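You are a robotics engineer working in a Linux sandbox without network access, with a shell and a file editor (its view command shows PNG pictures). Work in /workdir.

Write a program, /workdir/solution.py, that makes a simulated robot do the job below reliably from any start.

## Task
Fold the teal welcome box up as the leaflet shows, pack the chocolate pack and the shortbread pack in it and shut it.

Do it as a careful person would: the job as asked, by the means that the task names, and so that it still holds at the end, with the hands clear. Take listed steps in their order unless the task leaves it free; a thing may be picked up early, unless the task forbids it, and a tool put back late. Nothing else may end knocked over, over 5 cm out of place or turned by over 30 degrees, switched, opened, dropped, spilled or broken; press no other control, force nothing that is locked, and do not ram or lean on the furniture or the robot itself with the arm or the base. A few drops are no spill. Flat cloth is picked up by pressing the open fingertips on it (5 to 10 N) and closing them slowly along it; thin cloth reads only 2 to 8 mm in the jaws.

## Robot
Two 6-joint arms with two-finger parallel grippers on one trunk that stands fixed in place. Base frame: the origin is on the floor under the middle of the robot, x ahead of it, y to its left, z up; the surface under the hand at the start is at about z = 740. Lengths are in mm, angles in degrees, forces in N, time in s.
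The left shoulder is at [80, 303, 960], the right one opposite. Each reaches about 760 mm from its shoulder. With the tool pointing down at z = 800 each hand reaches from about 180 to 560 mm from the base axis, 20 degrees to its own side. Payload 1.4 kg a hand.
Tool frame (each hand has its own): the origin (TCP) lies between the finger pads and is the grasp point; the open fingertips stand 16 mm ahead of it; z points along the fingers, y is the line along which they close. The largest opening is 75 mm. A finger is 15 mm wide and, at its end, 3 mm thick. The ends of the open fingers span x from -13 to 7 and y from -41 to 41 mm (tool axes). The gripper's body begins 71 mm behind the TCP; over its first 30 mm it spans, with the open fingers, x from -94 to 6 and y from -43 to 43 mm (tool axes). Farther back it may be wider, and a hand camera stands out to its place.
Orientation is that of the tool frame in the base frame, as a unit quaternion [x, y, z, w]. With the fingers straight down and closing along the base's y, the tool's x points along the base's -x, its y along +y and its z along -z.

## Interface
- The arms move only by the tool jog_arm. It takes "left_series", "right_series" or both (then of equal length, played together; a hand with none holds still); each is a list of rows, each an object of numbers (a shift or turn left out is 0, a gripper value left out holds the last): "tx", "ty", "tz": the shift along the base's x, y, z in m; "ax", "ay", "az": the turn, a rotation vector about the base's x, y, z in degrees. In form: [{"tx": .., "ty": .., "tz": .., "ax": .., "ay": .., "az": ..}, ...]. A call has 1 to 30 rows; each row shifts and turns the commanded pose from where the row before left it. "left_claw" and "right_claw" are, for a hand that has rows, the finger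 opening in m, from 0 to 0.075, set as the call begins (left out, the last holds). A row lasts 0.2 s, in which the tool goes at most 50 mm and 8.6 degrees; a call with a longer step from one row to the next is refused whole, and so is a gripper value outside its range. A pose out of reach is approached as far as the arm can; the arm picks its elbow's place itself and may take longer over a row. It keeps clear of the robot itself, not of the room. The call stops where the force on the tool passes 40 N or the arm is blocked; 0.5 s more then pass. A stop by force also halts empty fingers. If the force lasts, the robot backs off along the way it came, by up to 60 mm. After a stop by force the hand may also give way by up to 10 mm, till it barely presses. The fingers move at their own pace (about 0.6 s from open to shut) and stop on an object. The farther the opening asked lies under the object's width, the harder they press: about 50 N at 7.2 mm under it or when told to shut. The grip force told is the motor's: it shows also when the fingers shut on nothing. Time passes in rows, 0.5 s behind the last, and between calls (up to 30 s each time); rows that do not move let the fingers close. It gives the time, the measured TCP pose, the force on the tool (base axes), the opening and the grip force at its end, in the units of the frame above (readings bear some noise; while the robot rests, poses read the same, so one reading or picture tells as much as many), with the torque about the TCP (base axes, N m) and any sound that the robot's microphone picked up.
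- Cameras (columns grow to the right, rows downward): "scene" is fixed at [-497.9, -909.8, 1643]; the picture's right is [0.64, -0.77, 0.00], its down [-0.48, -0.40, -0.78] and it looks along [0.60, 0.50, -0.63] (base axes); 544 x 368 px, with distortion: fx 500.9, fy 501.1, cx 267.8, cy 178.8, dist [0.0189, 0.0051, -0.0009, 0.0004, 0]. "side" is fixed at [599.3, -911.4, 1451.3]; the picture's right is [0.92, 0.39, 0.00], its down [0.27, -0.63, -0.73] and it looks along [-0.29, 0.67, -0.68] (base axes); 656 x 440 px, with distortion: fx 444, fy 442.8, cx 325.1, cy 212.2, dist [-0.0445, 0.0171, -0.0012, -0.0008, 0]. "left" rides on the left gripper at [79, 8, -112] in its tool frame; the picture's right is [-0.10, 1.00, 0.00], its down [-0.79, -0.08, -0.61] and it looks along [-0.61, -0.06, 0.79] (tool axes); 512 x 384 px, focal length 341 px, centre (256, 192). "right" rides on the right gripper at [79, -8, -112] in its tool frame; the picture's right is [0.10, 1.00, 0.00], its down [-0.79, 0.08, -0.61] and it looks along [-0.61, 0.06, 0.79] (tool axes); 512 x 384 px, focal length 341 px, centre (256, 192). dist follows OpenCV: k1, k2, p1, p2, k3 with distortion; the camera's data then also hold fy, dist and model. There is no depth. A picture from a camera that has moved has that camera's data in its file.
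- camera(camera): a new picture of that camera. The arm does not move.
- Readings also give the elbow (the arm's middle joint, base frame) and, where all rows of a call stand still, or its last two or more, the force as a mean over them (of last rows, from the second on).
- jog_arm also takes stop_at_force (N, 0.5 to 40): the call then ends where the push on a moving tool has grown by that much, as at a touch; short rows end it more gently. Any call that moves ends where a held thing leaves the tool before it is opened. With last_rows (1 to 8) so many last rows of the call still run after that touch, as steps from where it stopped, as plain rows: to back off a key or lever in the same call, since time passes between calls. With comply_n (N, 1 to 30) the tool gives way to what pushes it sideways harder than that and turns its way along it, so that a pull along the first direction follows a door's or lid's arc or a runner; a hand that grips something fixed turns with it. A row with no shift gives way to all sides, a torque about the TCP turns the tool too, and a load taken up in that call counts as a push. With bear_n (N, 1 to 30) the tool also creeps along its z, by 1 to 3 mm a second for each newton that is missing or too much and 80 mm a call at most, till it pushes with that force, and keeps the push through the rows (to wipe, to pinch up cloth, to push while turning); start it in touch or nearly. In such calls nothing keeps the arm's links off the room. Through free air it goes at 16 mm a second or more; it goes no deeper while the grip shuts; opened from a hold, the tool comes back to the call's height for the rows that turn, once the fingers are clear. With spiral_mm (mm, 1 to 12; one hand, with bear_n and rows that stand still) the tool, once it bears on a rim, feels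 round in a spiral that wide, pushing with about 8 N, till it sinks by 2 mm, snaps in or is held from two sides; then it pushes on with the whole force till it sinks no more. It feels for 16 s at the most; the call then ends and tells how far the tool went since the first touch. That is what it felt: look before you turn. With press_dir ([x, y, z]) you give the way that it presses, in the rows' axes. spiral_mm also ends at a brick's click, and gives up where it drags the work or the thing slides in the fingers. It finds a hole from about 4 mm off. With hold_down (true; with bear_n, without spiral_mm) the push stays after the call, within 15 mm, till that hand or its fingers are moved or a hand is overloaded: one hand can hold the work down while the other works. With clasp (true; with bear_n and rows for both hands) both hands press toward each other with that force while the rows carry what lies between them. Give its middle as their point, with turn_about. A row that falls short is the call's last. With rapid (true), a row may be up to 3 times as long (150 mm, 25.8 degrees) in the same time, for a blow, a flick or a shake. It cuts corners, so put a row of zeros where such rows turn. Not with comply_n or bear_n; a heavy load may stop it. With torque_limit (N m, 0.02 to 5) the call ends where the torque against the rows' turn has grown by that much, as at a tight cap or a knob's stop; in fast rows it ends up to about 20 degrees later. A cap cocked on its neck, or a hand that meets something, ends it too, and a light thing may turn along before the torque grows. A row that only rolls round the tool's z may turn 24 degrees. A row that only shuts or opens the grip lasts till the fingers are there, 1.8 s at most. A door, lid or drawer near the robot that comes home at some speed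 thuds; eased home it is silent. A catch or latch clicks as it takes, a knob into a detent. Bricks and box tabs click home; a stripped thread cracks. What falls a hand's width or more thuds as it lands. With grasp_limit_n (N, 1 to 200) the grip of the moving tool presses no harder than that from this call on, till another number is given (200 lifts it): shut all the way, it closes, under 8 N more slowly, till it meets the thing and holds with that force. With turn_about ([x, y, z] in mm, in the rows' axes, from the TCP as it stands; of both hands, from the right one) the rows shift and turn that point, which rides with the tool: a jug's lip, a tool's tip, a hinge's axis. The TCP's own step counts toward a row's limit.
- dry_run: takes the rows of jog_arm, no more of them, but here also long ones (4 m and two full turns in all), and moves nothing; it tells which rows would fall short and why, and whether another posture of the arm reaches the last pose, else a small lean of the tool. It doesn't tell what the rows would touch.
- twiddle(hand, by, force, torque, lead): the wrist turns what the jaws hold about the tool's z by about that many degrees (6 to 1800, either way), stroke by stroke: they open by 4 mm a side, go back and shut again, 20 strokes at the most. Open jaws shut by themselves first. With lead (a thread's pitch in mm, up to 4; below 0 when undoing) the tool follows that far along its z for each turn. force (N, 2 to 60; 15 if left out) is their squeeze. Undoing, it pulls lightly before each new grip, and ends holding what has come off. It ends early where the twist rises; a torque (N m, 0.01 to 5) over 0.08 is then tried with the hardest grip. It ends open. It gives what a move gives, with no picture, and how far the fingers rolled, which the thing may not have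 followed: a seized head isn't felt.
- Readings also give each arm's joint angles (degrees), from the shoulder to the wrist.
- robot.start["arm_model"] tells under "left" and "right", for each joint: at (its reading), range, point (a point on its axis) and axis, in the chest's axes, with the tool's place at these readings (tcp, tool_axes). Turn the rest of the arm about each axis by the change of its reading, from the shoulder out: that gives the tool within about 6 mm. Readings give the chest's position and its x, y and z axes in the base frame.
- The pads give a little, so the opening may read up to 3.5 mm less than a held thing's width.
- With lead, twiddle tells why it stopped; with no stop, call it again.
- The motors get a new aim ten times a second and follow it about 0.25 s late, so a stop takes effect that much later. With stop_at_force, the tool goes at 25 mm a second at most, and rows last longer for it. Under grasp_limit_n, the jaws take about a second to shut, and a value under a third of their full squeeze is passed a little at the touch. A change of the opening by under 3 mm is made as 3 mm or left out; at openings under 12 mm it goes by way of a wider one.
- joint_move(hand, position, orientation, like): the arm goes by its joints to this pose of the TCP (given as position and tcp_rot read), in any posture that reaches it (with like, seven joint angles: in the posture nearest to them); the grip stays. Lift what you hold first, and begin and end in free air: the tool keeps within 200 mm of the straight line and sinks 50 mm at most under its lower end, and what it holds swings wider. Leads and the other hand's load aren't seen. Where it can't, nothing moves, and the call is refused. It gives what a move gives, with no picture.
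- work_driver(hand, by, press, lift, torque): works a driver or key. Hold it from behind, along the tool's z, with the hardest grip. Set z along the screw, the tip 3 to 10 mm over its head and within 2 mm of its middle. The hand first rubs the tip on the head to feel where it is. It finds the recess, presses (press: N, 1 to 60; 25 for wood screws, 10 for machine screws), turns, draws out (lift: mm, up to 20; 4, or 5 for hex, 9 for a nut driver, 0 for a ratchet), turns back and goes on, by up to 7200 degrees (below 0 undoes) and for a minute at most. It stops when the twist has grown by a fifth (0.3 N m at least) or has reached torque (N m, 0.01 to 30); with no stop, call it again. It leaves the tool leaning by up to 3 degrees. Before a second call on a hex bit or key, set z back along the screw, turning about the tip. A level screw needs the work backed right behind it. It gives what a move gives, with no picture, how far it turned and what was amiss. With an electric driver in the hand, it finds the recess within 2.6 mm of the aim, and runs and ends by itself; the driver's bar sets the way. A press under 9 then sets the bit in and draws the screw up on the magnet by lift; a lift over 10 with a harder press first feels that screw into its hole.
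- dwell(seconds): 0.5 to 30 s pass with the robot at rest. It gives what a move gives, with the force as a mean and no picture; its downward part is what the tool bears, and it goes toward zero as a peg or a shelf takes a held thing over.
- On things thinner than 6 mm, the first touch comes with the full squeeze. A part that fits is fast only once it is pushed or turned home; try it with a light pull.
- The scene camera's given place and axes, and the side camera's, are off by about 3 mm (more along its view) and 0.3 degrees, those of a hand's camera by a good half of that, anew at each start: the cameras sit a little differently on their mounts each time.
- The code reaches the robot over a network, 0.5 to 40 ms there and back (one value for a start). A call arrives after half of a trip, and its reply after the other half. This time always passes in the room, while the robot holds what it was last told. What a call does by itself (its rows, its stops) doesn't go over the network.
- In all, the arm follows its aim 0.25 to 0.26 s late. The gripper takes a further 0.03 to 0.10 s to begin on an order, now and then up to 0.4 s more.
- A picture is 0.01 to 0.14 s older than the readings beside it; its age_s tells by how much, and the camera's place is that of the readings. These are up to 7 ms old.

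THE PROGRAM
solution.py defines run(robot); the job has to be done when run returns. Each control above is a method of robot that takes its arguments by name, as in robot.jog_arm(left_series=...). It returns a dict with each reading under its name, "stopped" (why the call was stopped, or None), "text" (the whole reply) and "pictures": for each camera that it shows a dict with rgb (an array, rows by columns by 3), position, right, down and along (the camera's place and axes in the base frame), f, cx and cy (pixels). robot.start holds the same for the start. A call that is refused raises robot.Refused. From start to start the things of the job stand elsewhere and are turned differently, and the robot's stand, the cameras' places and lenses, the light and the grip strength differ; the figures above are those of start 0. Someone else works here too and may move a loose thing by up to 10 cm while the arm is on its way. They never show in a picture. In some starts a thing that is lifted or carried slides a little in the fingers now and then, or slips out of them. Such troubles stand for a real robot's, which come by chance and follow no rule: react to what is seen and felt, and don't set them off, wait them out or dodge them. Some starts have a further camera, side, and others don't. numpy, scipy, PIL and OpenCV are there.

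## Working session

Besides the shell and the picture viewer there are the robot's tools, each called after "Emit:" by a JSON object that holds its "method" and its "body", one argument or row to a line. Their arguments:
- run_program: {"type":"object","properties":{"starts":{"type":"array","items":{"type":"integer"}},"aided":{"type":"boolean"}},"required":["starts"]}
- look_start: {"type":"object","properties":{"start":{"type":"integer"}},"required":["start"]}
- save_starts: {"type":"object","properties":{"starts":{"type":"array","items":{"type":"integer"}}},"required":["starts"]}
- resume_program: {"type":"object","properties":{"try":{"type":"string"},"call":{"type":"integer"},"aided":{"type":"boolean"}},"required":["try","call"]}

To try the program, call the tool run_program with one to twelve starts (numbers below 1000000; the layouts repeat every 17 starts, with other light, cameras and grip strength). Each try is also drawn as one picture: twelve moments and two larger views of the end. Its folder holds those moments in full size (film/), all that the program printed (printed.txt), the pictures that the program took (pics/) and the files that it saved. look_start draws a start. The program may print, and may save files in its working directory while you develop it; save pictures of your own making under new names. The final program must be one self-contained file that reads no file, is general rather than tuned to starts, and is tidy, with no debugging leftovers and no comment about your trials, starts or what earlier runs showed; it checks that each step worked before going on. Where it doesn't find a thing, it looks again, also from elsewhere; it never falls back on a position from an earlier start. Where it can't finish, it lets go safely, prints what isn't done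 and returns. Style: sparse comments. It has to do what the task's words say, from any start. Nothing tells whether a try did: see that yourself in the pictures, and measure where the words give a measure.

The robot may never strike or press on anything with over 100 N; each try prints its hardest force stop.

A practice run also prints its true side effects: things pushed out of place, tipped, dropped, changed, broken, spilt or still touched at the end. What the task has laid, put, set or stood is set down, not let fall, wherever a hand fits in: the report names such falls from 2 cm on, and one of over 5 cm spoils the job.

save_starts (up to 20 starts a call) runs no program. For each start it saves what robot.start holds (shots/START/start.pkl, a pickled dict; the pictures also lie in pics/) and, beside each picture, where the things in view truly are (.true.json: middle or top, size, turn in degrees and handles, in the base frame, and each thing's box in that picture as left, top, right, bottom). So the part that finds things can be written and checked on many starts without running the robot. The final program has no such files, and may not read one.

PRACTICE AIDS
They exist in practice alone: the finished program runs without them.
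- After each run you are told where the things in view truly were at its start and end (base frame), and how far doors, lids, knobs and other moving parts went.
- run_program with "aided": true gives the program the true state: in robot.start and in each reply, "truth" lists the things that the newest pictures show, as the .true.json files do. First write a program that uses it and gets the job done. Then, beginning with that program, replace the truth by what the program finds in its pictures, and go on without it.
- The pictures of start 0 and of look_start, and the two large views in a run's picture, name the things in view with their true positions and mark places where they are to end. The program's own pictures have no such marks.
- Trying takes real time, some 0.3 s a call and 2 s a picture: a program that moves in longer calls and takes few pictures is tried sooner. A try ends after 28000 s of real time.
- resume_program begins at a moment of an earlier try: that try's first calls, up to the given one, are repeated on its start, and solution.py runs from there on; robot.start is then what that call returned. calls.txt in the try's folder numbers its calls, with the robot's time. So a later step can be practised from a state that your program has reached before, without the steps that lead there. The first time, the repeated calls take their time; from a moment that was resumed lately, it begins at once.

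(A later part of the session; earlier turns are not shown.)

```bash
cd /workdir; python3 -c "
import json,glob,pickle
th={}
for f in glob.glob(f'shots/3/pics/*.true.json'):
    for t in json.load(open(f))['things']: th[t['name']]=t
print(th['leaflet'])
names=set()
import numpy as np
acc={}
for s in range(17):
    th={}
    for f in glob.glob(f'shots/{s}/pics/*.true.json'):
        for t in json.load(open(f))['things']: th[t['name']]=t
    b=th['teal welcome box']; a=np.radians(b['yaw']); R=np.array([[np.cos(a),-np.sin(a),0],[np.sin(a),np.cos(a),0],[0,0,1]])
    c=np.array(b['centre'])
    for n,t in th.items():
        if n.startswith('teal'):
            for k in ('centre','pivot','top'):
                if k in t: acc.setdefault((n,k),[]).append(R.T@(np.array(t[k])-c))
            if 'handles' in t: acc.setdefault((n,'h'),[]).append(R.T@(np.array(t['handles'][0])-c))
            if 'axis' in t: acc.setdefault((n,'axis'),[]).append(R.T@(np.array(t['axis'])))
            if 'shut_open' in t: acc.setdefault((n,'so'),[]).append(np.array(t['shut_open']+[t['now']]))
cur=None
for (n,k),v in sorted(acc.items()):
    if n!=cur: print(); print(n[17:],len(v),end=': '); cur=n
    print(k,np.round(np.mean(v,0),1).tolist(),end=' ')
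"
python3 -c "
from PIL import Image
a=Image.open('/workdir/shots/9/pics/000_scene.png').crop((340,20,544,260)).resize((816,960),Image.LANCZOS)
b=Image.open('/workdir/shots/2/pics/000_scene.png').crop((190,120,430,300)).resize((960,720),Image.LANCZOS)
W=Image.new('RGB',(1776,960)); W.paste(a,(0,0)); W.paste(b,(816,0)); W.save('/tmp/a.png')"
```

```text
{'name': 'leaflet', 'centre': [622.0, -258.0, 873.0], 'size': [420.0, 193.0, 265.0], 'yaw': -88.0, 'tilt': 0, 'foot_top_z': [740.0, 1005.0], 'box': [0, 224, 190, 384]}

 17: centre [0.0, 0.0, 0.0] 
back wall 17: axis [1.0, -0.0, 0.0] centre [0.2, 106.4, 0.0] pivot [0.2, 81.6, 0.0] so [90.0, 0.0, 0.0] 
front wall 16: axis [-1.0, 0.0, 0.0] centre [-0.0, -106.3, 0.0] pivot [-0.1, -81.5, 0.0] so [90.0, 0.0, 0.0] 
inner wall 14: axis [-1.0, 0.0, 0.0] centre [-0.1, -161.4, 0.0] h [-0.1, -177.7, 0.0] pivot [-0.2, -137.4, 0.0] so [90.0, 0.0, 0.0] 
inside 17: top [0.1, 1.8, 2.0] 
left back ear 14: axis [1.0, -0.0, 0.0] centre [-115.6, 105.8, 0.0] h [-105.9, 126.9, 0.0] pivot [-116.5, 78.5, 0.0] so [90.0, 0.0, 0.0] 
left front ear 14: axis [-1.0, 0.0, 0.0] centre [-116.0, -107.3, 0.0] h [-106.0, -130.1, 0.0] pivot [-116.7, -78.2, 0.0] so [90.0, 0.0, 0.0] 
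left lid wing 4: axis [-0.0, 1.0, 0.0] centre [-105.9, 210.5, 0.0] h [-119.5, 221.8, 0.0] pivot [-87.0, 207.6, 0.0] so [90.0, 0.0, 0.0] 
left side 15: axis [0.0, 1.0, 0.0] centre [-116.0, 0.2, 0.0] pivot [-91.5, 0.1, 0.0] so [90.0, 0.0, 0.0] 
lid 17: axis [1.0, -0.0, 0.0] centre [0.4, 207.4, 0.0] pivot [0.3, 130.6, 0.0] so [90.0, 0.0, 0.0] 
lid flap 5: axis [1.0, -0.0, 0.0] centre [0.8, 303.8, 0.0] h [1.0, 316.8, 0.0] pivot [0.9, 283.7, 0.0] so [90.0, 0.0, 0.0] 
right back ear 16: axis [1.0, -0.0, 0.0] centre [116.2, 105.6, 0.0] h [112.1, 126.6, 0.0] pivot [117.0, 78.0, 0.0] so [90.0, 0.0, 0.0] 
right front ear 16: axis [-1.0, 0.0, 0.0] centre [116.0, -107.6, 0.0] h [111.5, -130.4, 0.0] pivot [116.8, -78.3, 0.0] so [90.0, 0.0, 0.0] 
right lid wing 16: axis [-0.0, -1.0, 0.0] centre [106.4, 210.4, 0.0] h [120.5, 221.4, 0.0] pivot [87.4, 207.4, 0.0] so [90.0, 0.0, 0.0] 
right side 17: axis [-0.0, -1.0, 0.0] centre [116.3, -0.1, 0.0] pivot [91.4, -0.1, 0.0] so [90.0, 0.0, 0.0] 
wall top 16: axis [-1.0, 0.0, 0.0] centre [-0.2, -134.1, 0.0] pivot [-0.2, -130.7, 0.0] so [90.0, 0.0, 0.0] 
```

View /tmp/a.png

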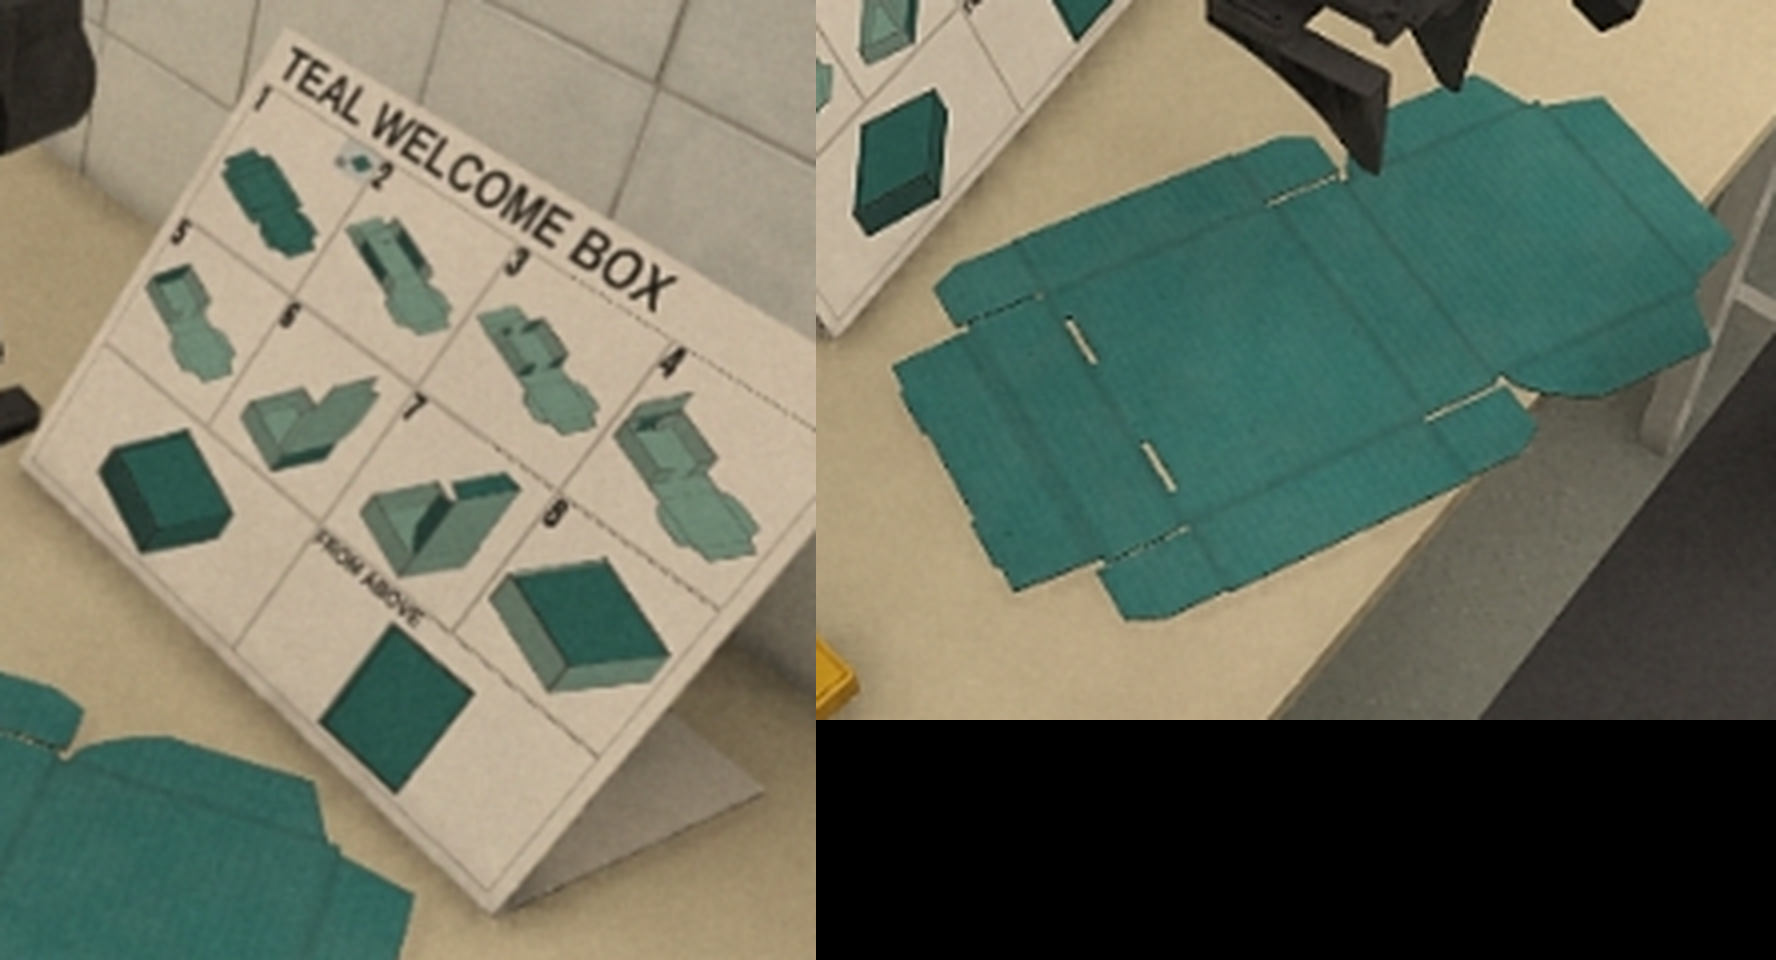

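```bash
mkdir -p /workdir/dev && cd /workdir/dev && cat > e1.py <<'EOF'
import numpy as np, pickle, time
from scipy.spatial.transform import Rotation as Rot
def rows(p0,R0,p1,R1,step=30,astep=6):
    d=np.array(p1,float)-p0; rv=Rot.from_matrix(R1@R0.T).as_rotvec(degrees=True)
    n=int(max(1,np.ceil(np.linalg.norm(d)/step),np.ceil(np.linalg.norm(rv)/astep)))
    return [dict(tx=d[0]/n/1e3,ty=d[1]/n/1e3,tz=d[2]/n/1e3,ax=rv[0]/n,ay=rv[1]/n,az=rv[2]/n) for _ in range(n)]
DOWN=np.array([[-1,0,0],[0,1,0],[0,0,-1.]])
def run(robot):
    r=robot.start
    log=[r]
    p=np.array(r['right_position']);R=Rot.from_quat(r['right_tcp_rot']).as_matrix()
    def go(p1,R1):
        nonlocal p,R
        t=time.time()
        r=robot.jog_arm(right_series=rows(p,R,p1,R1))
        p=np.array(p1,float);R=R1
        e=Rot.from_matrix(Rot.from_quat(r['right_tcp_rot']).as_matrix()@R.T).as_rotvec(degrees=True)
        print(r['time'],p,np.round(np.array(r['right_position'])-p,1),np.round(e,2),r['right_wrist_force'],r['stopped'],list(r.get('pictures',{})),round(time.time()-t,2))
        log.append(r)
        return r
    def cam(c):
        r=robot.camera(camera=c); log.append(r); return r
    Ry=lambda a:Rot.from_euler('y',-a,degrees=True).as_matrix()
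    r=go([400,-258,1000],Ry(25)@DOWN); print(r['text']); print(r.keys())
    for i in range(3): go(p,R)
    r=cam('right'); print(r['text'], r.keys())
    for y in (-150,-258,-366):
        go([560,y,1010],Ry(35)@DOWN); cam('right')
    for y in (-366,-258,-150):
        go([530,y,940],Ry(35)@DOWN); cam('right')
    go([350,-176,1000],Ry(0)@DOWN); cam('right')
    go([330,-176,900],Ry(-10)@DOWN); cam('right')
    go([370,-100,830],Ry(-10)@DOWN); cam('right')
    go([300,-30,830],Ry(-10)@DOWN); cam('right')
    go([250,-250,830],Ry(-10)@DOWN); cam('right')
    go([260,-400,860],Ry(-10)@DOWN); cam('right')
    for i in range(6): go(p+[2,0,0],R)
    for i in range(6): go(p+[-2,0,0],R)
    for i in range(6): go(p+[0,0,2],R)
    for i in range(6): go(p+[0,0,-2],R)
    for i in range(6): go(p+[0,2,0],R)
    for i in range(6): go(p+[0,-2,0],R)
    print(robot.dry_run(right_series=[dict(tx=0.6)])['text'])
    pickle.dump(log,open('log.pkl','wb'))
EOF
cp e1.py ../solution.py
```

```text
(no output)
```

Emit:
{"method": "run_program", "body": {
  "starts": [3],
  "aided": true
}}

```text
start 3: the program ran to its end; ended at 48 s after 66 calls; force stops 0; side effects: none; picture: runs/002_start3/film.png
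truly, at the start (base frame, mm): teal welcome box middle [265.0, -176.0, 741.0], turned 147.0 degrees; chocolate pack middle [357.0, 145.0, 749.0], turned 165.0 degrees; teal welcome box inside top [264.0, -177.0, 743.0], turned 147.0 degrees; shortbread pack middle [207.0, 174.0, 750.0], turned 28.0 degrees; teal welcome box left side middle [363.0, -238.0, 741.0], turned to 0.0 degrees (shut 90.0, open 0.0); teal welcome box left front ear middle [420.0, -148.0, 741.0], turned to -0.0 degrees (shut 90.0, open 0.0); teal welcome box front wall middle [322.0, -86.0, 741.0], turned to -0.0 degrees (shut 90.0, open 0.0); teal welcome box wall top middle [337.0, -63.0, 741.0], turned to -0.0 degrees (shut 90.0, open 0.0); teal welcome box left back ear middle [305.0, -327.0, 741.0], turned to 0.0 degrees (shut 90.0, open 0.0); teal welcome box inner wall middle [352.0, -40.0, 741.0], turned to -0.0 degrees (shut 90.0, open 0.0); teal welcome box back wall middle [207.0, -266.0, 741.0], turned to -0.0 degrees (shut 90.0, open 0.0); teal welcome box right front ear middle [225.0, -23.0, 741.0], turned to -0.0 degrees (shut 90.0, open 0.0); teal welcome box right side middle [167.0, -113.0, 741.0], turned to 0.0 degrees (shut 90.0, open 0.0); leaflet middle [622.0, -258.0, 873.0], turned -88.0 degrees; teal welcome box left lid wing middle [241.0, -410.0, 741.0], turned to 0.0 degrees (shut 90.0, open 0.0); teal welcome box lid middle [153.0, -351.0, 741.0], turned to -0.0 degrees (shut 90.0, open 0.0)
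truly, at the end (base frame, mm): teal welcome box middle [265.0, -176.0, 741.0], turned 147.0 degrees; chocolate pack middle [357.0, 145.0, 749.0], turned 165.0 degrees; teal welcome box inside top [264.0, -177.0, 743.0], turned 147.0 degrees; shortbread pack middle [207.0, 174.0, 750.0], turned 28.0 degrees; teal welcome box left lid wing middle [241.0, -410.0, 741.0], turned to 0.0 degrees (shut 90.0, open 0.0); teal welcome box left back ear middle [305.0, -327.0, 741.0], turned to 0.0 degrees (shut 90.0, open 0.0); teal welcome box lid middle [153.0, -351.0, 741.0], turned to -0.0 degrees (shut 90.0, open 0.0); teal welcome box back wall middle [207.0, -266.0, 741.0], turned to -0.0 degrees (shut 90.0, open 0.0); teal welcome box lid flap middle [101.0, -432.0, 741.0], turned to 0.0 degrees (shut 90.0, open 0.0); teal welcome box left side middle [363.0, -238.0, 741.0], turned to 0.0 degrees (shut 90.0, open 0.0); teal welcome box inner wall middle [352.0, -40.0, 741.0], turned to -0.0 degrees (shut 90.0, open 0.0); teal welcome box right front ear middle [225.0, -23.0, 741.0], turned to -0.0 degrees (shut 90.0, open 0.0); teal welcome box wall top middle [337.0, -63.0, 741.0], turned to -0.0 degrees (shut 90.0, open 0.0); teal welcome box front wall middle [322.0, -86.0, 741.0], turned to -0.0 degrees (shut 90.0, open 0.0); teal welcome box left front ear middle [420.0, -148.0, 741.0], turned to -0.0 degrees (shut 90.0, open 0.0); teal welcome box right side middle [167.0, -113.0, 741.0], turned to 0.0 degrees (shut 90.0, open 0.0)
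truly, parts that move: teal welcome box left side turns from 90 (shut) to 0 (open) degrees: 0 at the start, 0 to 0 on the way, 0 at the end; teal welcome box left front ear turns from 90 (shut) to 0 (open) degrees: -0 at the start, -0 to -0 on the way, -0 at the end; teal welcome box front wall turns from 90 (shut) to 0 (open) degrees: -0 at the start, -0 to -0 on the way, -0 at the end; teal welcome box wall top turns from 90 (shut) to 0 (open) degrees: -0 at the start, -0 to -0 on the way, -0 at the end; teal welcome box left back ear turns from 90 (shut) to 0 (open) degrees: 0 at the start, 0 to 0 on the way, 0 at the end; teal welcome box inner wall turns from 90 (shut) to 0 (open) degrees: -0 at the start, -0 to -0 on the way, -0 at the end; teal welcome box back wall turns from 90 (shut) to 0 (open) degrees: -0 at the start, -0 to -0 on the way, -0 at the end; teal welcome box right front ear turns from 90 (shut) to 0 (open) degrees: -0 at the start, -0 to -0 on the way, -0 at the end
0.4 -1. ] [ 0.29 -1.4  -0.6 ] [4.4, 0.1, 0.4] None [] 0.21
30.4 [ 260. -400.  860.] [ 7.2  1.9 -2.5] [ 0.52 -0.71 -0.62] [6.7, -0.4, 0.3] None [] 0.22
31.1 [ 260. -400.  862.] [ 7.1  1.9 -4.4] [ 0.52 -0.71 -0.62] [6.0, -0.4, -1.6] None [] 0.21
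31.8 [ 260. -400.  864.] [ 7.1  1.8 -6.2] [ 0.63 -0.71 -0.63] [5.1, -0.4, -2.3] None [] 0.22
32.5 [ 260. -400.  866.] [ 6.   2.4 -7.8] [ 0.64 -0.24 -0.63] [3.4, 0.0, -2.8] None [] 0.38
33.3 [ 260. -400.  868.] [ 4.5  2.9 -8.1] [ 0.64 -0.24 -0.63] [3.7, -0.2, -2.5] None [] 0.22
34.0 [ 260. -400.  870.] [ 3.   3.5 -9.1] [ 0.87  0.21 -0.54] [3.7, 0.5, -4.3] None [] 0.21
34.7 [ 260. -400.  872.] [ 2.2  3.7 -8.8] [ 0.87  0.21 -0.54] [2.0, 0.4, -3.5] None [] 0.22
35.4 [ 260. -400.  870.] [ 2.   3.7 -6.8] [ 0.87  0.33 -0.54] [2.1, 0.0, -4.5] None [] 0.23
36.1 [ 260. -400.  868.] [ 2.   3.7 -4.9] [ 0.87  0.33 -0.54] [3.2, 0.0, -2.5] None [] 0.21
36.8 [ 260. -400.  866.] [ 2.   3.6 -3.1] [ 0.87  0.33 -0.54] [3.5, 0.7, -0.9] None [] 0.22
37.5 [ 260. -400.  864.] [ 2.   3.6 -1.2] [ 0.87  0.33 -0.54] [4.0, -0.6, -0.7] None [] 0.34
38.3 [ 260. -400.  862.] [2.1 3.5 0.6] [ 0.87  0.33 -0.54] [4.1, -0.2, 0.2] None [] 0.21
39.0 [ 260. -400.  860.] [2.1 3.5 2.5] [ 0.87  0.33 -0.54] [3.9, -0.2, 1.5] None [] 0.21
39.7 [ 260. -398.  860.] [1.8 2.2 2.4] [ 0.88  0.33 -0.42] [4.3, -1.2, 0.6] None [] 0.21
40.4 [ 260. -396.  860.] [1.8 1.  2.1] [ 0.88  0.44 -0.42] [4.1, -1.9, 0.9] None [] 0.21
41.1 [ 260. -394.  860.] [ 1.2 -0.3  2. ] [ 0.89  0.55 -0.31] [4.1, -3.2, 0.8] None [] 0.21
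41.8 [ 260. -392.  860.] [-0.8  0.   1. ] [1.04 0.91 0.02] [4.5, -3.2, -0.1] None [] 0.21
42.5 [ 260. -390.  860.] [-0.8 -0.9  0.8] [1.06 1.02 0.25] [4.7, -3.2, 1.1] None [] 0.21
43.3 [ 260. -388.  860.] [-1.  -0.9  0.2] [1.08 1.02 0.48] [4.7, -3.3, 0.1] None [] 0.35
44.0 [ 260. -390.  860.] [-1.1  1.   0.2] [1.08 1.14 0.48] [4.4, -2.5, 0.9] None [] 0.21
44.7 [ 260. -392.  860.] [-1.2  2.1  0.4] [1.06 1.14 0.25] [4.9, -1.5, -0.8] None [] 0.21
45.4 [ 260. -394.  860.] [-1.6  3.4  0.3] [1.05 1.14 0.14] [4.0, -0.7, 0.3] None [] 0.21
46.1 [ 260. -396.  860.] [-1.6  5.1  0.3] [1.05 1.14 0.14] [2.2, 0.8, -0.7] None [] 0.22
46.8 [ 260. -398.  860.] [-2.   6.3  0.3] [1.04 1.14 0.02] [1.4, 1.7, 0.3] None [] 0.21
47.6 [ 260. -400.  860.] [-2.8  6.4  0.2] [ 1.11  1.14 -0.44] [-0.2, 1.8, -0.2] None [] 0.22
right hand would fall short: row 1 (row 1: joint 4 at its end (1 is at the shoulder); short by 388.0 mm and 0.0 degrees; no clear posture reaches the last pose from here)
```

```bash
cd /workdir/runs/002_start3; ls . pics film; head -c 5000 printed.txt | cut -c1-600 | grep -v "^left"; head -5 calls.txt | cut -c1-300; python3 -c "
from PIL import Image
import glob
fs=sorted(glob.glob('pics/*right.png'))
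print(fs)
W=Image.new('RGB',(512*3,384*2))
for k,f in enumerate(fs[-12:-6]): W.paste(Image.open(f).rotate(180),(((2-k%3) if k>2 else k%3)*512,(k//3)*384))
W.save('/tmp/a.png')
W=Image.new('RGB',(512*3,384*2))
for k,f in enumerate(fs[-6:]): W.paste(Image.open(f).rotate(180),((k%3)*512,(k//3)*384))
W.save('/tmp/b.png')
"
```

```text
.:
calls.txt
film
film.png
log.pkl
pics
printed.txt
solution.py

film:
00_0s.png
01_6s.png
02_11s.png
03_17s.png
04_22s.png
05_27s.png
06_27s.png
07_32s.png
08_37s.png
09_43s.png
10_48s.png
11_48s.png

pics:
000_left.json
000_left.png
000_right.json
000_right.png
000_scene.json
000_scene.png
000_side.json
000_side.png
005_right.json
005_right.png
008_right.json
008_right.png
010_right.json
010_right.png
012_right.json
012_right.png
014_right.json
014_right.png
017_right.json
017_right.png
019_right.json
019_right.png
021_right.json
021_right.png
023_right.json
023_right.png
026_right.json
026_right.png
028_right.json
028_right.png
030_right.json
030_right.png
033_right.json
033_right.png
1.6 [ 400. -258. 1000.] [-4.4  4.4 -4.5] [ 1.07  2.51 -0.58] [6.9, 2.8, 4.4] None [] 0.49
time: 1.6
right_position: [395.6, -253.6, 995.5]
right_tcp_rot: [0.007, 0.981, 0.008, 0.195]
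right_wrist_force: [6.9, 2.8, 4.4]
right_torque: [0.12, 0.15, -0.03]
right_width: 75.1
right_grip_force: 0.1
right_joint angles: [8.0, 3.3, 0.0, 97.9, 56.3, 92.4, 8.3]
right_elbow: [95.0, -294.9, 1224.0]
right joints allow a turn about the tool's z of: [110.0, -130.0]
chest position: [-0.0, 0.1, 960.0]
chest axes: [[1.0, 0.0, 0.0], [0.0, 1.0, 0.0], [0.0, 0.0, 1.0]]
dict_keys(['stopped', 'text', 'time', 'left_position', 'left_tcp_rot', 'left_wrist_force', 'left_torque', 'left_width', 'left_grip_force', 'left_joint angles', 'left_elbow', 'right_position', 'right_tcp_rot', 'right_wrist_force', 'right_torque', 'right_width', 'right_grip_force', 'right_joint angles', 'right_elbow', "right joints allow a turn about the tool's z of", 'chest position', 'chest axes', 'truth', 'pictures'])
2.3 [ 400. -258. 1000.] [-1.7  4.  -4.1] [ 0.88  1.82 -0.27] [6.2, 2.5, 2.7] None [] 0.2
3.0 [ 400. -258. 1000.] [-1.7  4.  -4.1] [ 0.88  1.82 -0.27] [6.9, 1.9, 3.7] None [] 0.2
3.7 [ 400. -258. 1000.] [-1.8  3.9 -4.2] [ 0.77  1.82 -0.3 ] [6.8, 0.6, 3.0] None [] 0.22
taken dict_keys(['stopped', 'text', 'taken', 'truth', 'pictures'])
5.6 [ 560. -150. 1010.] [ 2.1 -1.6  5.9] [ 1.04 -1.83  1.29] [-12.4, -5.4, -6.7] None [] 0.54
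7.0 [ 560. -258. 1010.] [ -1.8  -1.9 -11.9] [-0.54  2.23 -1.73] [12.3, 1.6, 4.3] None [] 0.37
8.3 [ 560. -366. 1010.] [ -5.9  -0.9 -15.9] [ 0.08  2.59 -1.78] [-4.8, 1.0, -4.6] None [] 0.41
9.4 [ 530. -366.  940.] [ -8.8   3.6 -18.2] [ 0.68  4.73 -0.63] [10.9, -0.3, 1.6] None [] 0.33
10.7 [ 530. -258.  940.] [ -2.9   0.9 -12.5] [0.32 2.48 2.02] [6.4, 0.7, -0.5] None [] 0.39
12.1 [ 530. -150.  940.] [0.9 1.9 5.9] [ 1.05 -1.36  2.01] [-10.8, -4.1, -3.9] None [] 0.38
14.0 [ 350. -176. 1000.] [  8.8  -3.1 -13.2] [-1.15 -0.11  0.8 ] [0.6, 0.3, -3.0] None [] 0.58
15.3 [ 330. -176.  900.] [-2.5 -4.   9.2] [-0.87 -0.24  0.54] [-0.2, -0.1, 3.3] None [] 0.39
16.6 [ 370. -100.  830.] [ -5.1 -10.1   4.6] [-0.94  0.44  1.12] [-8.5, -4.8, -0.3] None [] 0.42
18.0 [300. -30. 830.] [-1.7 -8.4 -8.4] [-1.93  1.36  1.55] [8.1, 7.4, -2.1] None [] 0.39
20.1 [ 250. -250.  830.] [-5.1  5.1 -0.8] [ 0.1  2.4 -1.5] [6.2, 2.6, -0.8] None [] 0.6
21.8 [ 260. -400.  860.] [ 4.8  3.8 -3. ] [-0.02 -1.85 -1.49] [-5.3, 2.9, -1.5] None [] 0.5
22.6 [ 262. -400.  860.] [ 2.5  3.1 -1.9] [ 0.18 -1.62 -0.59] [-6.8, 3.9, -0.9] None [] 0.23
23.3 [ 264. -400.  860.] [ 2.3  2.7 -2.2] [ 0.19 -1.62 -0.48] [-6.9, 2.5, -0.9] None [] 0.21
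24.0 [ 266. -400.  860.] [ 1.5  2.5 -1.7] [ 0.19 -1.62 -0.48] [-7.6, 2.3, -0.1] None [] 0.29
24.7 [ 268. -400.  860.] [ 1.9  2.4 -1.2] [ 0.2  -1.62 -0.36] [-7.4, 2.6, -0.1] None [] 0.22
25.4 [ 270. -400.  860.] [ 2.1  1.7 -1.7] [ 0.31 -1.62 -0.37] [-7.0, 2.6, -1.6] None [] 0.22
26.1 [ 272. -400.  860.] [ 1.4  1.3 -0.7] [ 0.2  -1.62 -0.36] [-7.3, 3.2, -1.2] None [] 0.22
26.8 [ 270. -400.  860.] [ 3.2  1.1 -1. ] [ 0.31 -1.51 -0.37] [-4.1, 1.6, -0.3] None [] 0.21
27.6 [ 268. -400.  860.] [ 5.2  1.  -0.9] [ 0.31 -1.51 -0.37] [-2.4, 1.2, -0.2] None [] 0.36
28.3 [ 266. -400.  860.] [ 6.8  0.5 -0.7] [ 0.3  -1.51 -0.49] [1.1, 0.0, -0.2] None [] 0.24
29.0 [ 264. -400.  860.] [ 8.7  0.3 -0.6] [ 0.3  -1.51 -0.49] [3.7, -0.1, 0.3] None [] 1.65
29.7 [ 262. -400.  860.] [ 9.6  0.4 -1. ] [ 0.29 -1.4  -0.6 ] [4.4, 0.1, 0.4] None [] 0.21
30.4 [ 260. -400.  860.] [ 7.2  1.9 -2.5] [ 0.52 -0.71 -0.62] [6.7, -0.4, 0.3] None [] 0.22
31.1 [ 260. -400.  862.] [ 7.1  1.9 -4.4] [ 0.52 -0.71 -0.62] [6.0, -0.4, -1.6] None [] 0.21
31.8 [ 260. -400.  864.] [ 7.1  1.8 -6.2] [ 0.63 -0.71 -0.63] [5.1, -0.4, -2.3] None [] 0.22
32.5 [ 260. -400.  866.] [ 6.   2.4 -7.8] [ 0.64 -0.24 -0.63] [3.4, 0.0, -2.8] None [] 0.38
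33.3 [ 260. -400.  868.] [ 4.5  2.9 -8.1] [ 0.64 -0.24 -0.63] [3.7, -0.2, -2.5] None [] 0.22
34.0 [ 260. -400.  870.] [ 3.   3.5 -9.1] [ 0.87  0.21 -0.54] [3.7, 0.5, -4.3] None [] 0.21
34.7 [ 260. -400.  872.] [ 2.2  3.7 -8.8] [ 0.87  0.21 -0.54] [2.0, 0.4, -3.5] None [] 0.22
35.4 [ 260. -400.  870.] [ 2.   3.7 -6.8] [ 0.87  0.33 -0.54] [2.1, 0.0, -4.5] None [] 0.23
36.1 [ 260. -400.  868.] [ 2.   3.7 -4.9] [ 0.87  0.33 -0.54] [3.2, 0.0, -2.5] None [] 0.21
36.8 [ 260. -400.  866.] [ 2.   3.6 -3.1] [ 0.87  0.33 -0.54] [3.5, 0.7, -0.9] None [] 0.22
37.5 [ 260. -400.  864.] [ 2.   3.6 -1.2] [ 0.87  0.33 -0.54] [4.0, -0.6, -0.7] None [] 0.34
38.3 [ 260. -400.  862.] [2.1 3.5 0.6] [ 0.87  0.33 -0.54] [4.1, -0.2, 0.2] None [] 0.21
39.0 [ 260. -400.  860.] [2.1 3.5 2.5] [ 0.87  0.33 -0.54] [3.9, -0.2, 1.5] None [] 0.21
39.7 [ 260. -398.  860.] [1.8 2.2 2.4] [ 0.88  0.33 -0.42] [4.3, -1.2, 0.6] None 
1 1.6 s jog_arm
2 2.3 s jog_arm
3 3.0 s jog_arm
4 3.7 s jog_arm
5 3.7 s camera
['pics/000_right.png', 'pics/005_right.png', 'pics/008_right.png', 'pics/010_right.png', 'pics/012_right.png', 'pics/014_right.png', 'pics/017_right.png', 'pics/019_right.png', 'pics/021_right.png', 'pics/023_right.png', 'pics/026_right.png', 'pics/028_right.png', 'pics/030_right.png', 'pics/033_right.png']
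```

View /tmp/a.png

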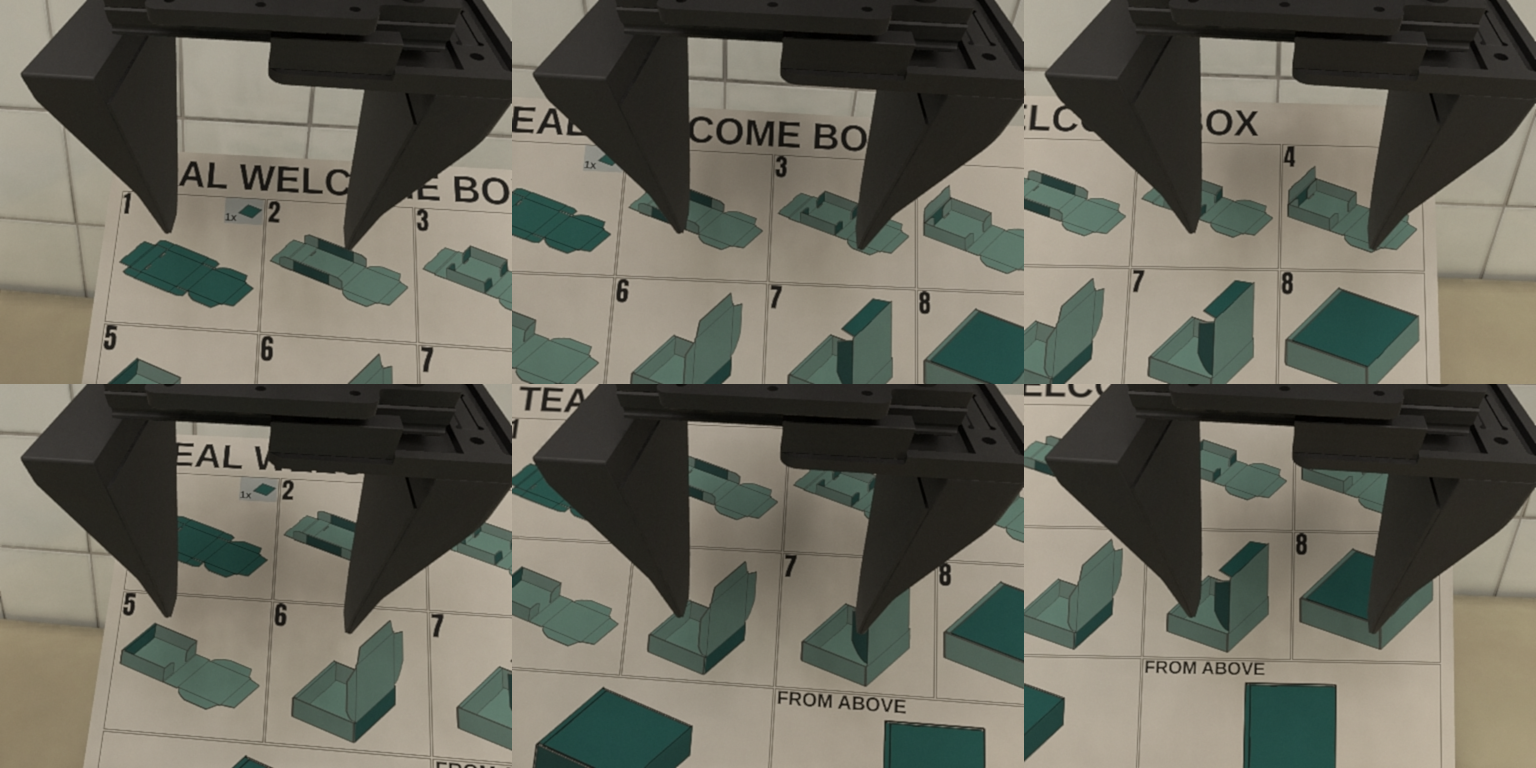

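View /tmp/b.png

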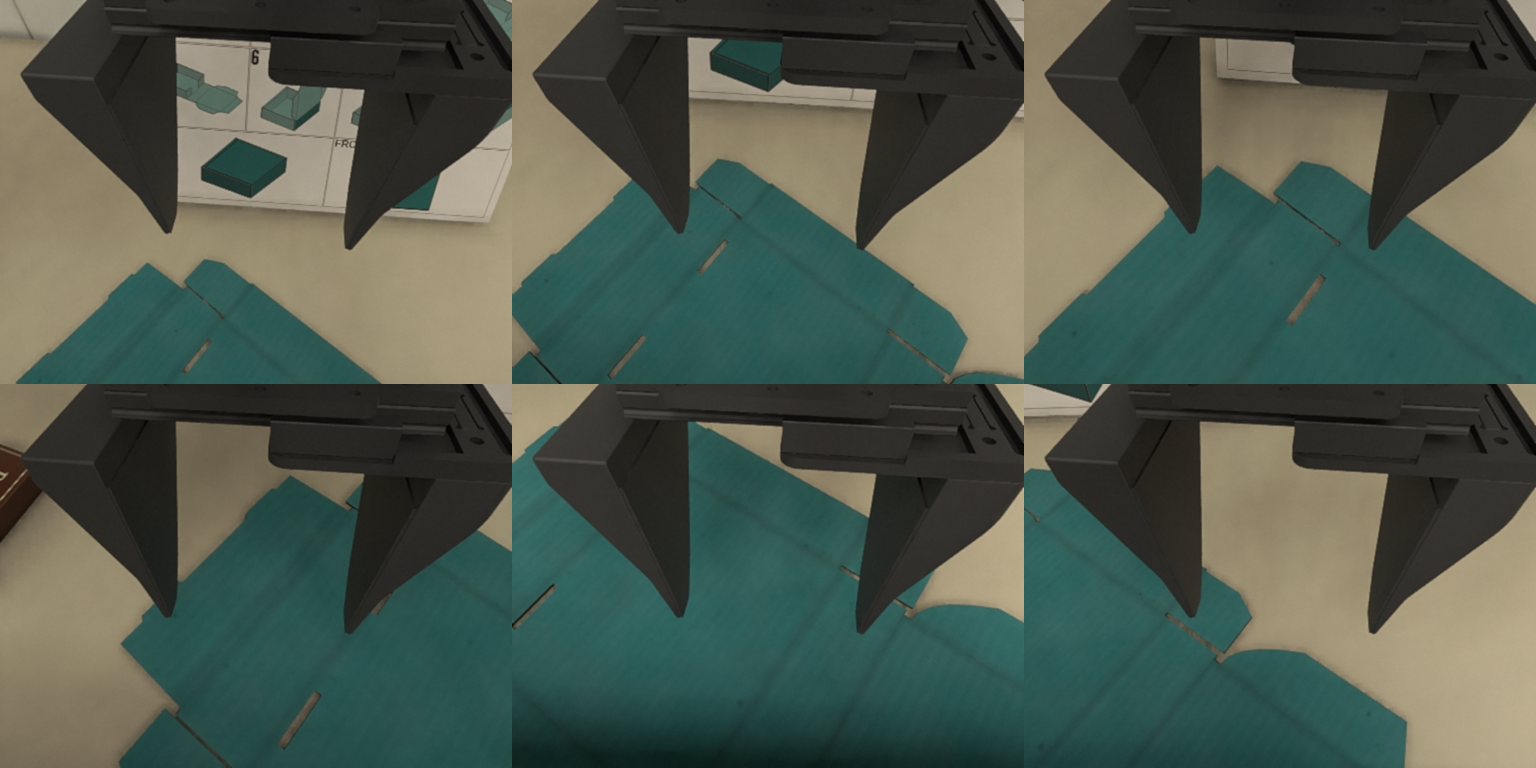

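```bash
cd /workdir/dev && cat > rect.py <<'EOF'
import json,glob,pickle,numpy as np,cv2
def proj(c,P):
    d=P-c['position']; x=d@c['right']; y=d@c['down']; z=d@c['along']; x=x/z; y=y/z
    if 'dist' in c:
        k1,k2,p1,p2,k3=c['dist']; r=x*x+y*y; k=1+k1*r+k2*r*r+k3*r**3
        x,y=x*k+2*p1*x*y+p2*(r+2*x*x), y*k+p1*(r+2*y*y)+2*p2*x*y
    return np.stack([c['f']*x+c['cx'],c.get('fy',c['f'])*y+c['cy']],-1)
def truth(s):
    th={}
    for f in glob.glob(f'/workdir/shots/{s}/pics/*.true.json'):
        for t in json.load(open(f))['things']: th[t['name']]=t
    return th
if __name__=='__main__':
    S=2
    xs=np.arange(-170,170,1/S); ys=np.arange(-215,355,1/S)
    X,Y=np.meshgrid(xs,ys)
    ims=[]
    for s in range(17):
        b=truth(s)['teal welcome box']; a=np.radians(b['yaw'])
        d=pickle.load(open(f'/workdir/shots/{s}/start.pkl','rb'))
        P=np.stack([b['centre'][0]+np.cos(a)*X-np.sin(a)*Y,b['centre'][1]+np.sin(a)*X+np.cos(a)*Y,X*0+742],-1)
        for c in ('scene','side'):
            cam=d['pictures'][c]; uv=proj(cam,P).astype(np.float32)
            im=cv2.remap(cam['rgb'],uv[...,0]-.5,uv[...,1]-.5,cv2.INTER_CUBIC).astype(np.float32)
            t=(im[...,1]-im[...,0])/(im[...,1]+im[...,0]+20)
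            ims.append((im,t))
    ref=np.median([np.clip(t,0,.25) for _,t in ims],0).astype(np.float32)
    for it in range(2):
        out=[]
        for im,t in ims:
            t=np.clip(t,0,.25).astype(np.float32); ok=(im.sum(-1)>150)
            ok=cv2.erode(ok.astype(np.uint8),np.ones((9,9),np.uint8))
            try:
                cc,W=cv2.findTransformECC(ref,t,np.eye(2,3,dtype=np.float32),cv2.MOTION_EUCLIDEAN,(3,60,1e-5),ok,11)
            except cv2.error: continue
            if cc<.97: continue
            w=cv2.warpAffine(im,W,X.shape[::-1],flags=cv2.INTER_LINEAR|cv2.WARP_INVERSE_MAP)
            o=cv2.warpAffine(ok,W,X.shape[::-1],flags=cv2.INTER_NEAREST|cv2.WARP_INVERSE_MAP)
            w=w/np.median(w[300:560,200:480].reshape(-1,3),0)*np.array([45,110,105]); w[o==0]=np.nan
            out.append(w)
        m=np.nanmedian(out,0); print(len(out))
        ref=np.nan_to_num(np.clip((m[...,1]-m[...,0])/(m[...,1]+m[...,0]+20),0,.25)).astype(np.float32)
    m=np.clip(np.nan_to_num(m)*1.2,0,255).astype(np.uint8); np.save('/tmp/blank.npy',m)
    m=cv2.resize(m.transpose(1,0,2),None,fx=1.5,fy=1.5,interpolation=cv2.INTER_CUBIC)
    for x in range(-160,161,20):
        cv2.putText(m,str(x),(0,int((x+170)*3)+4),0,.4,(0,0,0)); cv2.line(m,(35,int((x+170)*3)),(60,int((x+170)*3)),(0,0,0))
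    for y in range(-200,341,20):
        cv2.putText(m,str(y),(int((y+215)*3)-12,12),0,.4,(0,0,0)); cv2.line(m,(int((y+215)*3),15),(int((y+215)*3),60),(0,0,0))
    cv2.imwrite('/tmp/a.png',m[...,::-1])
EOF
python3 rect.py 2>&1 | grep -v Warn
```

```text
27
26
```

View /tmp/a.png

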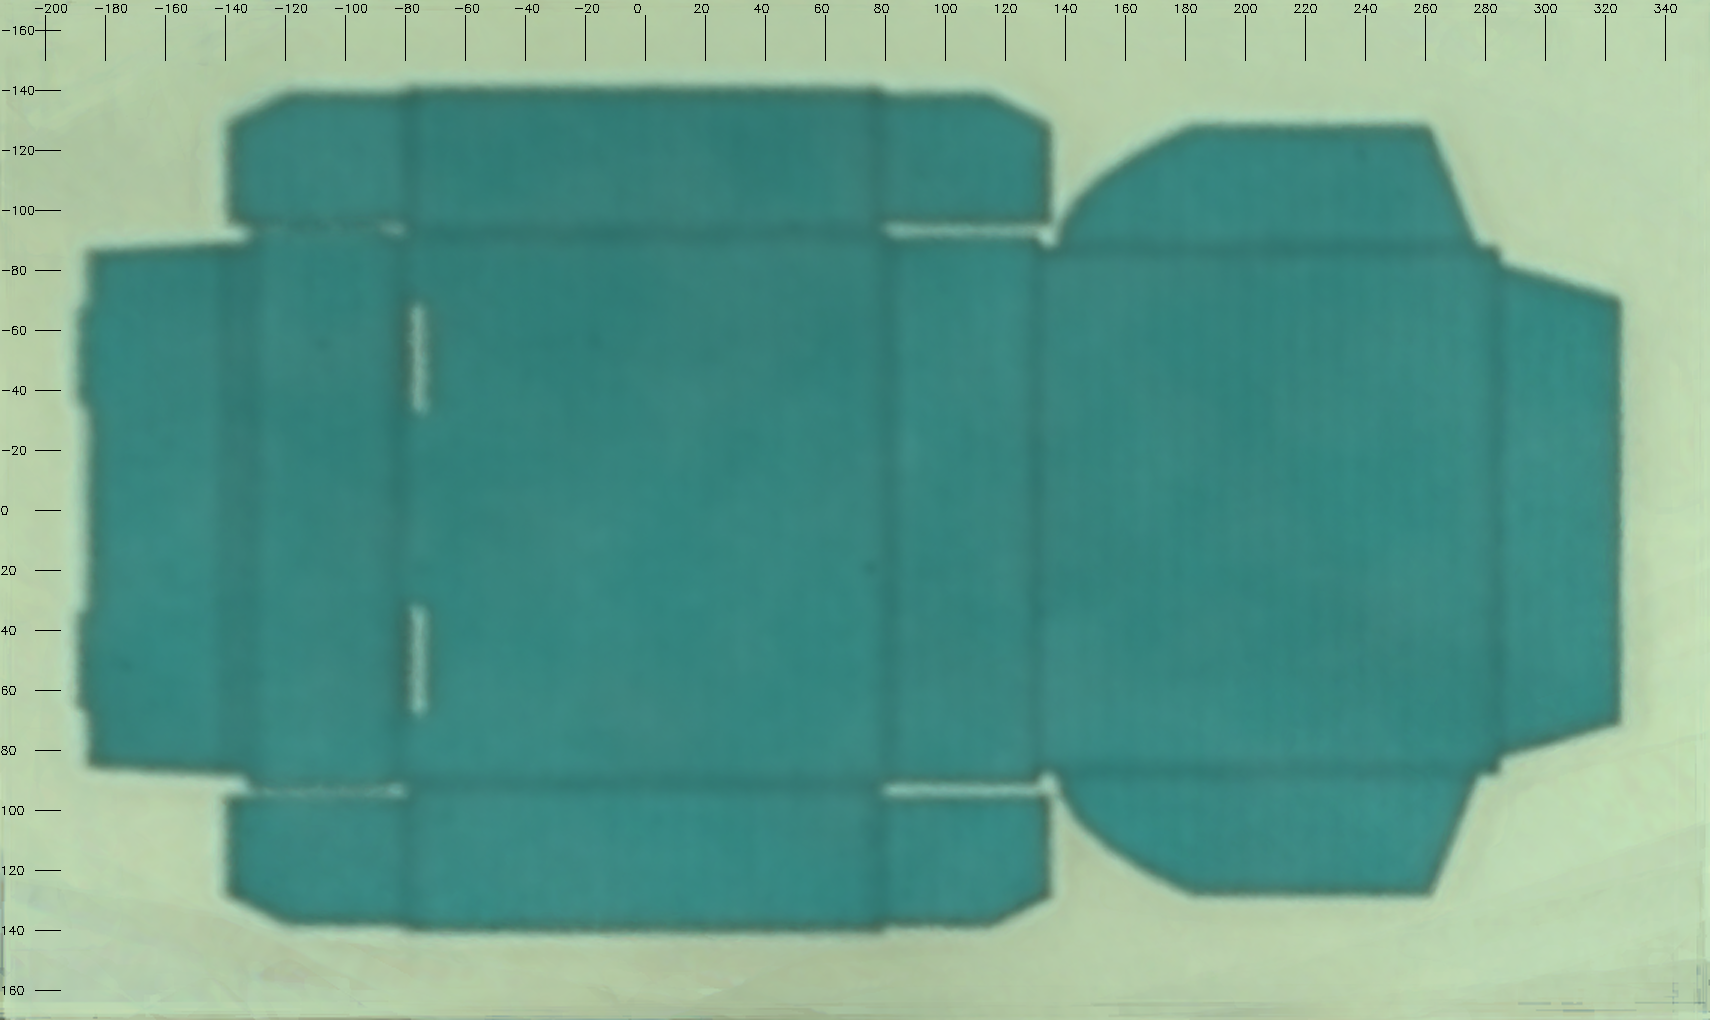

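```bash
cd /workdir/dev && cat > k0.py <<'EOF'
import pickle,numpy as np
from scipy.spatial.transform import Rotation as Rot
np.set_printoptions(precision=2,suppress=True,linewidth=160)
def fk(m,q):
    R=np.eye(3);t=np.zeros(3);pts=[];axs=[]
    for i in range(7):
        a=np.array(m['axis'][i]);p=np.array(m['point'][i])
        pts.append(R@p+t);axs.append(R@a)
        if not a.any(): continue
        Ri=Rot.from_rotvec(a/np.linalg.norm(a)*np.radians(q[i]-m['at'][i])).as_matrix()
        t=R@(p-Ri@p)+t;R=R@Ri
    return R@np.array(m['tcp'])+t,R@np.array(m['tool_axes']).T,pts,axs
for s in (0,5):
  d=pickle.load(open(f'/workdir/shots/{s}/start.pkl','rb'))
  for h in ('left','right'):
    p,R,pts,axs=fk(d['arm_model'][h],[0,0,0,90,0,90,0])
    print(h,p,R.T.round(3).tolist()); print(np.array(pts).round(1).tolist()); print(np.array(axs).round(3).tolist())
L=pickle.load(open('/workdir/runs/002_start3/log.pkl','rb'))
m=L[0]['arm_model']['right']
for r in L[:30:3]:
    if 'right_position' in r:
        p,R,_,_=fk(m,r['right_joint angles'])
        print(p+[0,0,960]-r['right_position'], r['chest position'])
print([k for k in L[5]], L[5]['pictures']['right'].keys())
EOF
python3 k0.py; pip list 2>/dev/null | head -30
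```

```text
left [565.24 299.97 280.03] [[0.0, -0.0, -1.0], [0.0, 1.0, 0.0], [1.0, -0.0, 0.0]]
[[60.0, 300.0, -40.9], [80.0, 300.0, 0.0], [80.0, 300.0, 0.0], [80.0, 299.9, 264.0], [325.0, 300.0, 324.0], [398.9, 300.0, 363.5], [434.2, 300.0, 324.0]]
[[0.0, 0.0, -1.0], [0.0, 1.0, 0.0], [0.0, 0.0, 0.0], [0.0, 1.0, 0.0], [0.0, 1.0, 0.0], [-0.0, 0.0, 1.0], [-1.0, 0.0, -0.0]]
right [ 565.34 -300.04  279.97] [[-0.0, 0.0, -1.0], [-0.0, 1.0, -0.0], [1.0, -0.0, -0.0]]
[[60.0, -300.0, -40.9], [80.0, -300.0, 0.0], [80.0, -300.0, 0.0], [80.1, -300.0, 264.0], [325.0, -300.0, 324.0], [399.1, -300.0, 363.4], [434.4, -300.0, 324.0]]
[[0.0, 0.0, 1.0], [0.0, 1.0, 0.0], [0.0, 0.0, 0.0], [0.0, 1.0, 0.0], [0.0, 1.0, 0.0], [-0.0, -0.0, -1.0], [1.0, -0.0, -0.0]]
left [565.37 299.99 279.93] [[-0.0, 0.0, -1.0], [-0.0, 1.0, 0.0], [1.0, 0.0, -0.0]]
[[60.0, 300.0, -40.9], [80.0, 300.0, 0.0], [80.0, 300.0, 0.0], [80.0, 300.0, 264.0], [325.0, 299.9, 324.0], [399.1, 300.0, 363.5], [434.3, 300.0, 324.0]]
[[0.0, 0.0, -1.0], [0.0, 1.0, 0.0], [0.0, 0.0, 0.0], [0.0, 1.0, 0.0], [0.0, 1.0, 0.0], [0.0, -0.0, 1.0], [-1.0, -0.0, 0.0]]
right [ 565.29 -299.94  280.02] [[0.0, 0.0, -1.0], [0.0, 1.0, 0.0], [1.0, 0.0, 0.0]]
[[60.0, -300.0, -40.9], [80.0, -300.0, 0.0], [80.0, -300.0, 0.0], [80.0, -300.0, 264.0], [325.0, -300.0, 324.0], [399.0, -299.9, 363.6], [434.2, -300.0, 324.1]]
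[[0.0, 0.0, 1.0], [-0.0, 1.0, 0.0], [0.0, 0.0, 0.0], [-0.0, 1.0, 0.0], [-0.0, 1.0, 0.0], [0.0, 0.0, -1.0], [1.0, 0.0, 0.0]]
[ 0.06 -0.17  0.01] [-0.0, 0.1, 960.0]
[-0.    0.25 -0.21] [-0.0, 0.1, 960.0]
[-0.02 -0.01  0.02] [-0.0, 0.1, 960.0]
[0.28 0.13 0.44] [-0.0, 0.1, 960.0]
[-0.26  0.12  0.28] [-0.0, 0.1, 960.0]
[0.1  0.45 0.31] [-0.0, 0.1, 960.0]
['stopped', 'text', 'taken', 'truth', 'pictures'] dict_keys(['position', 'right', 'down', 'along', 'f', 'cx', 'cy', 'age_s', 'rgb'])
```

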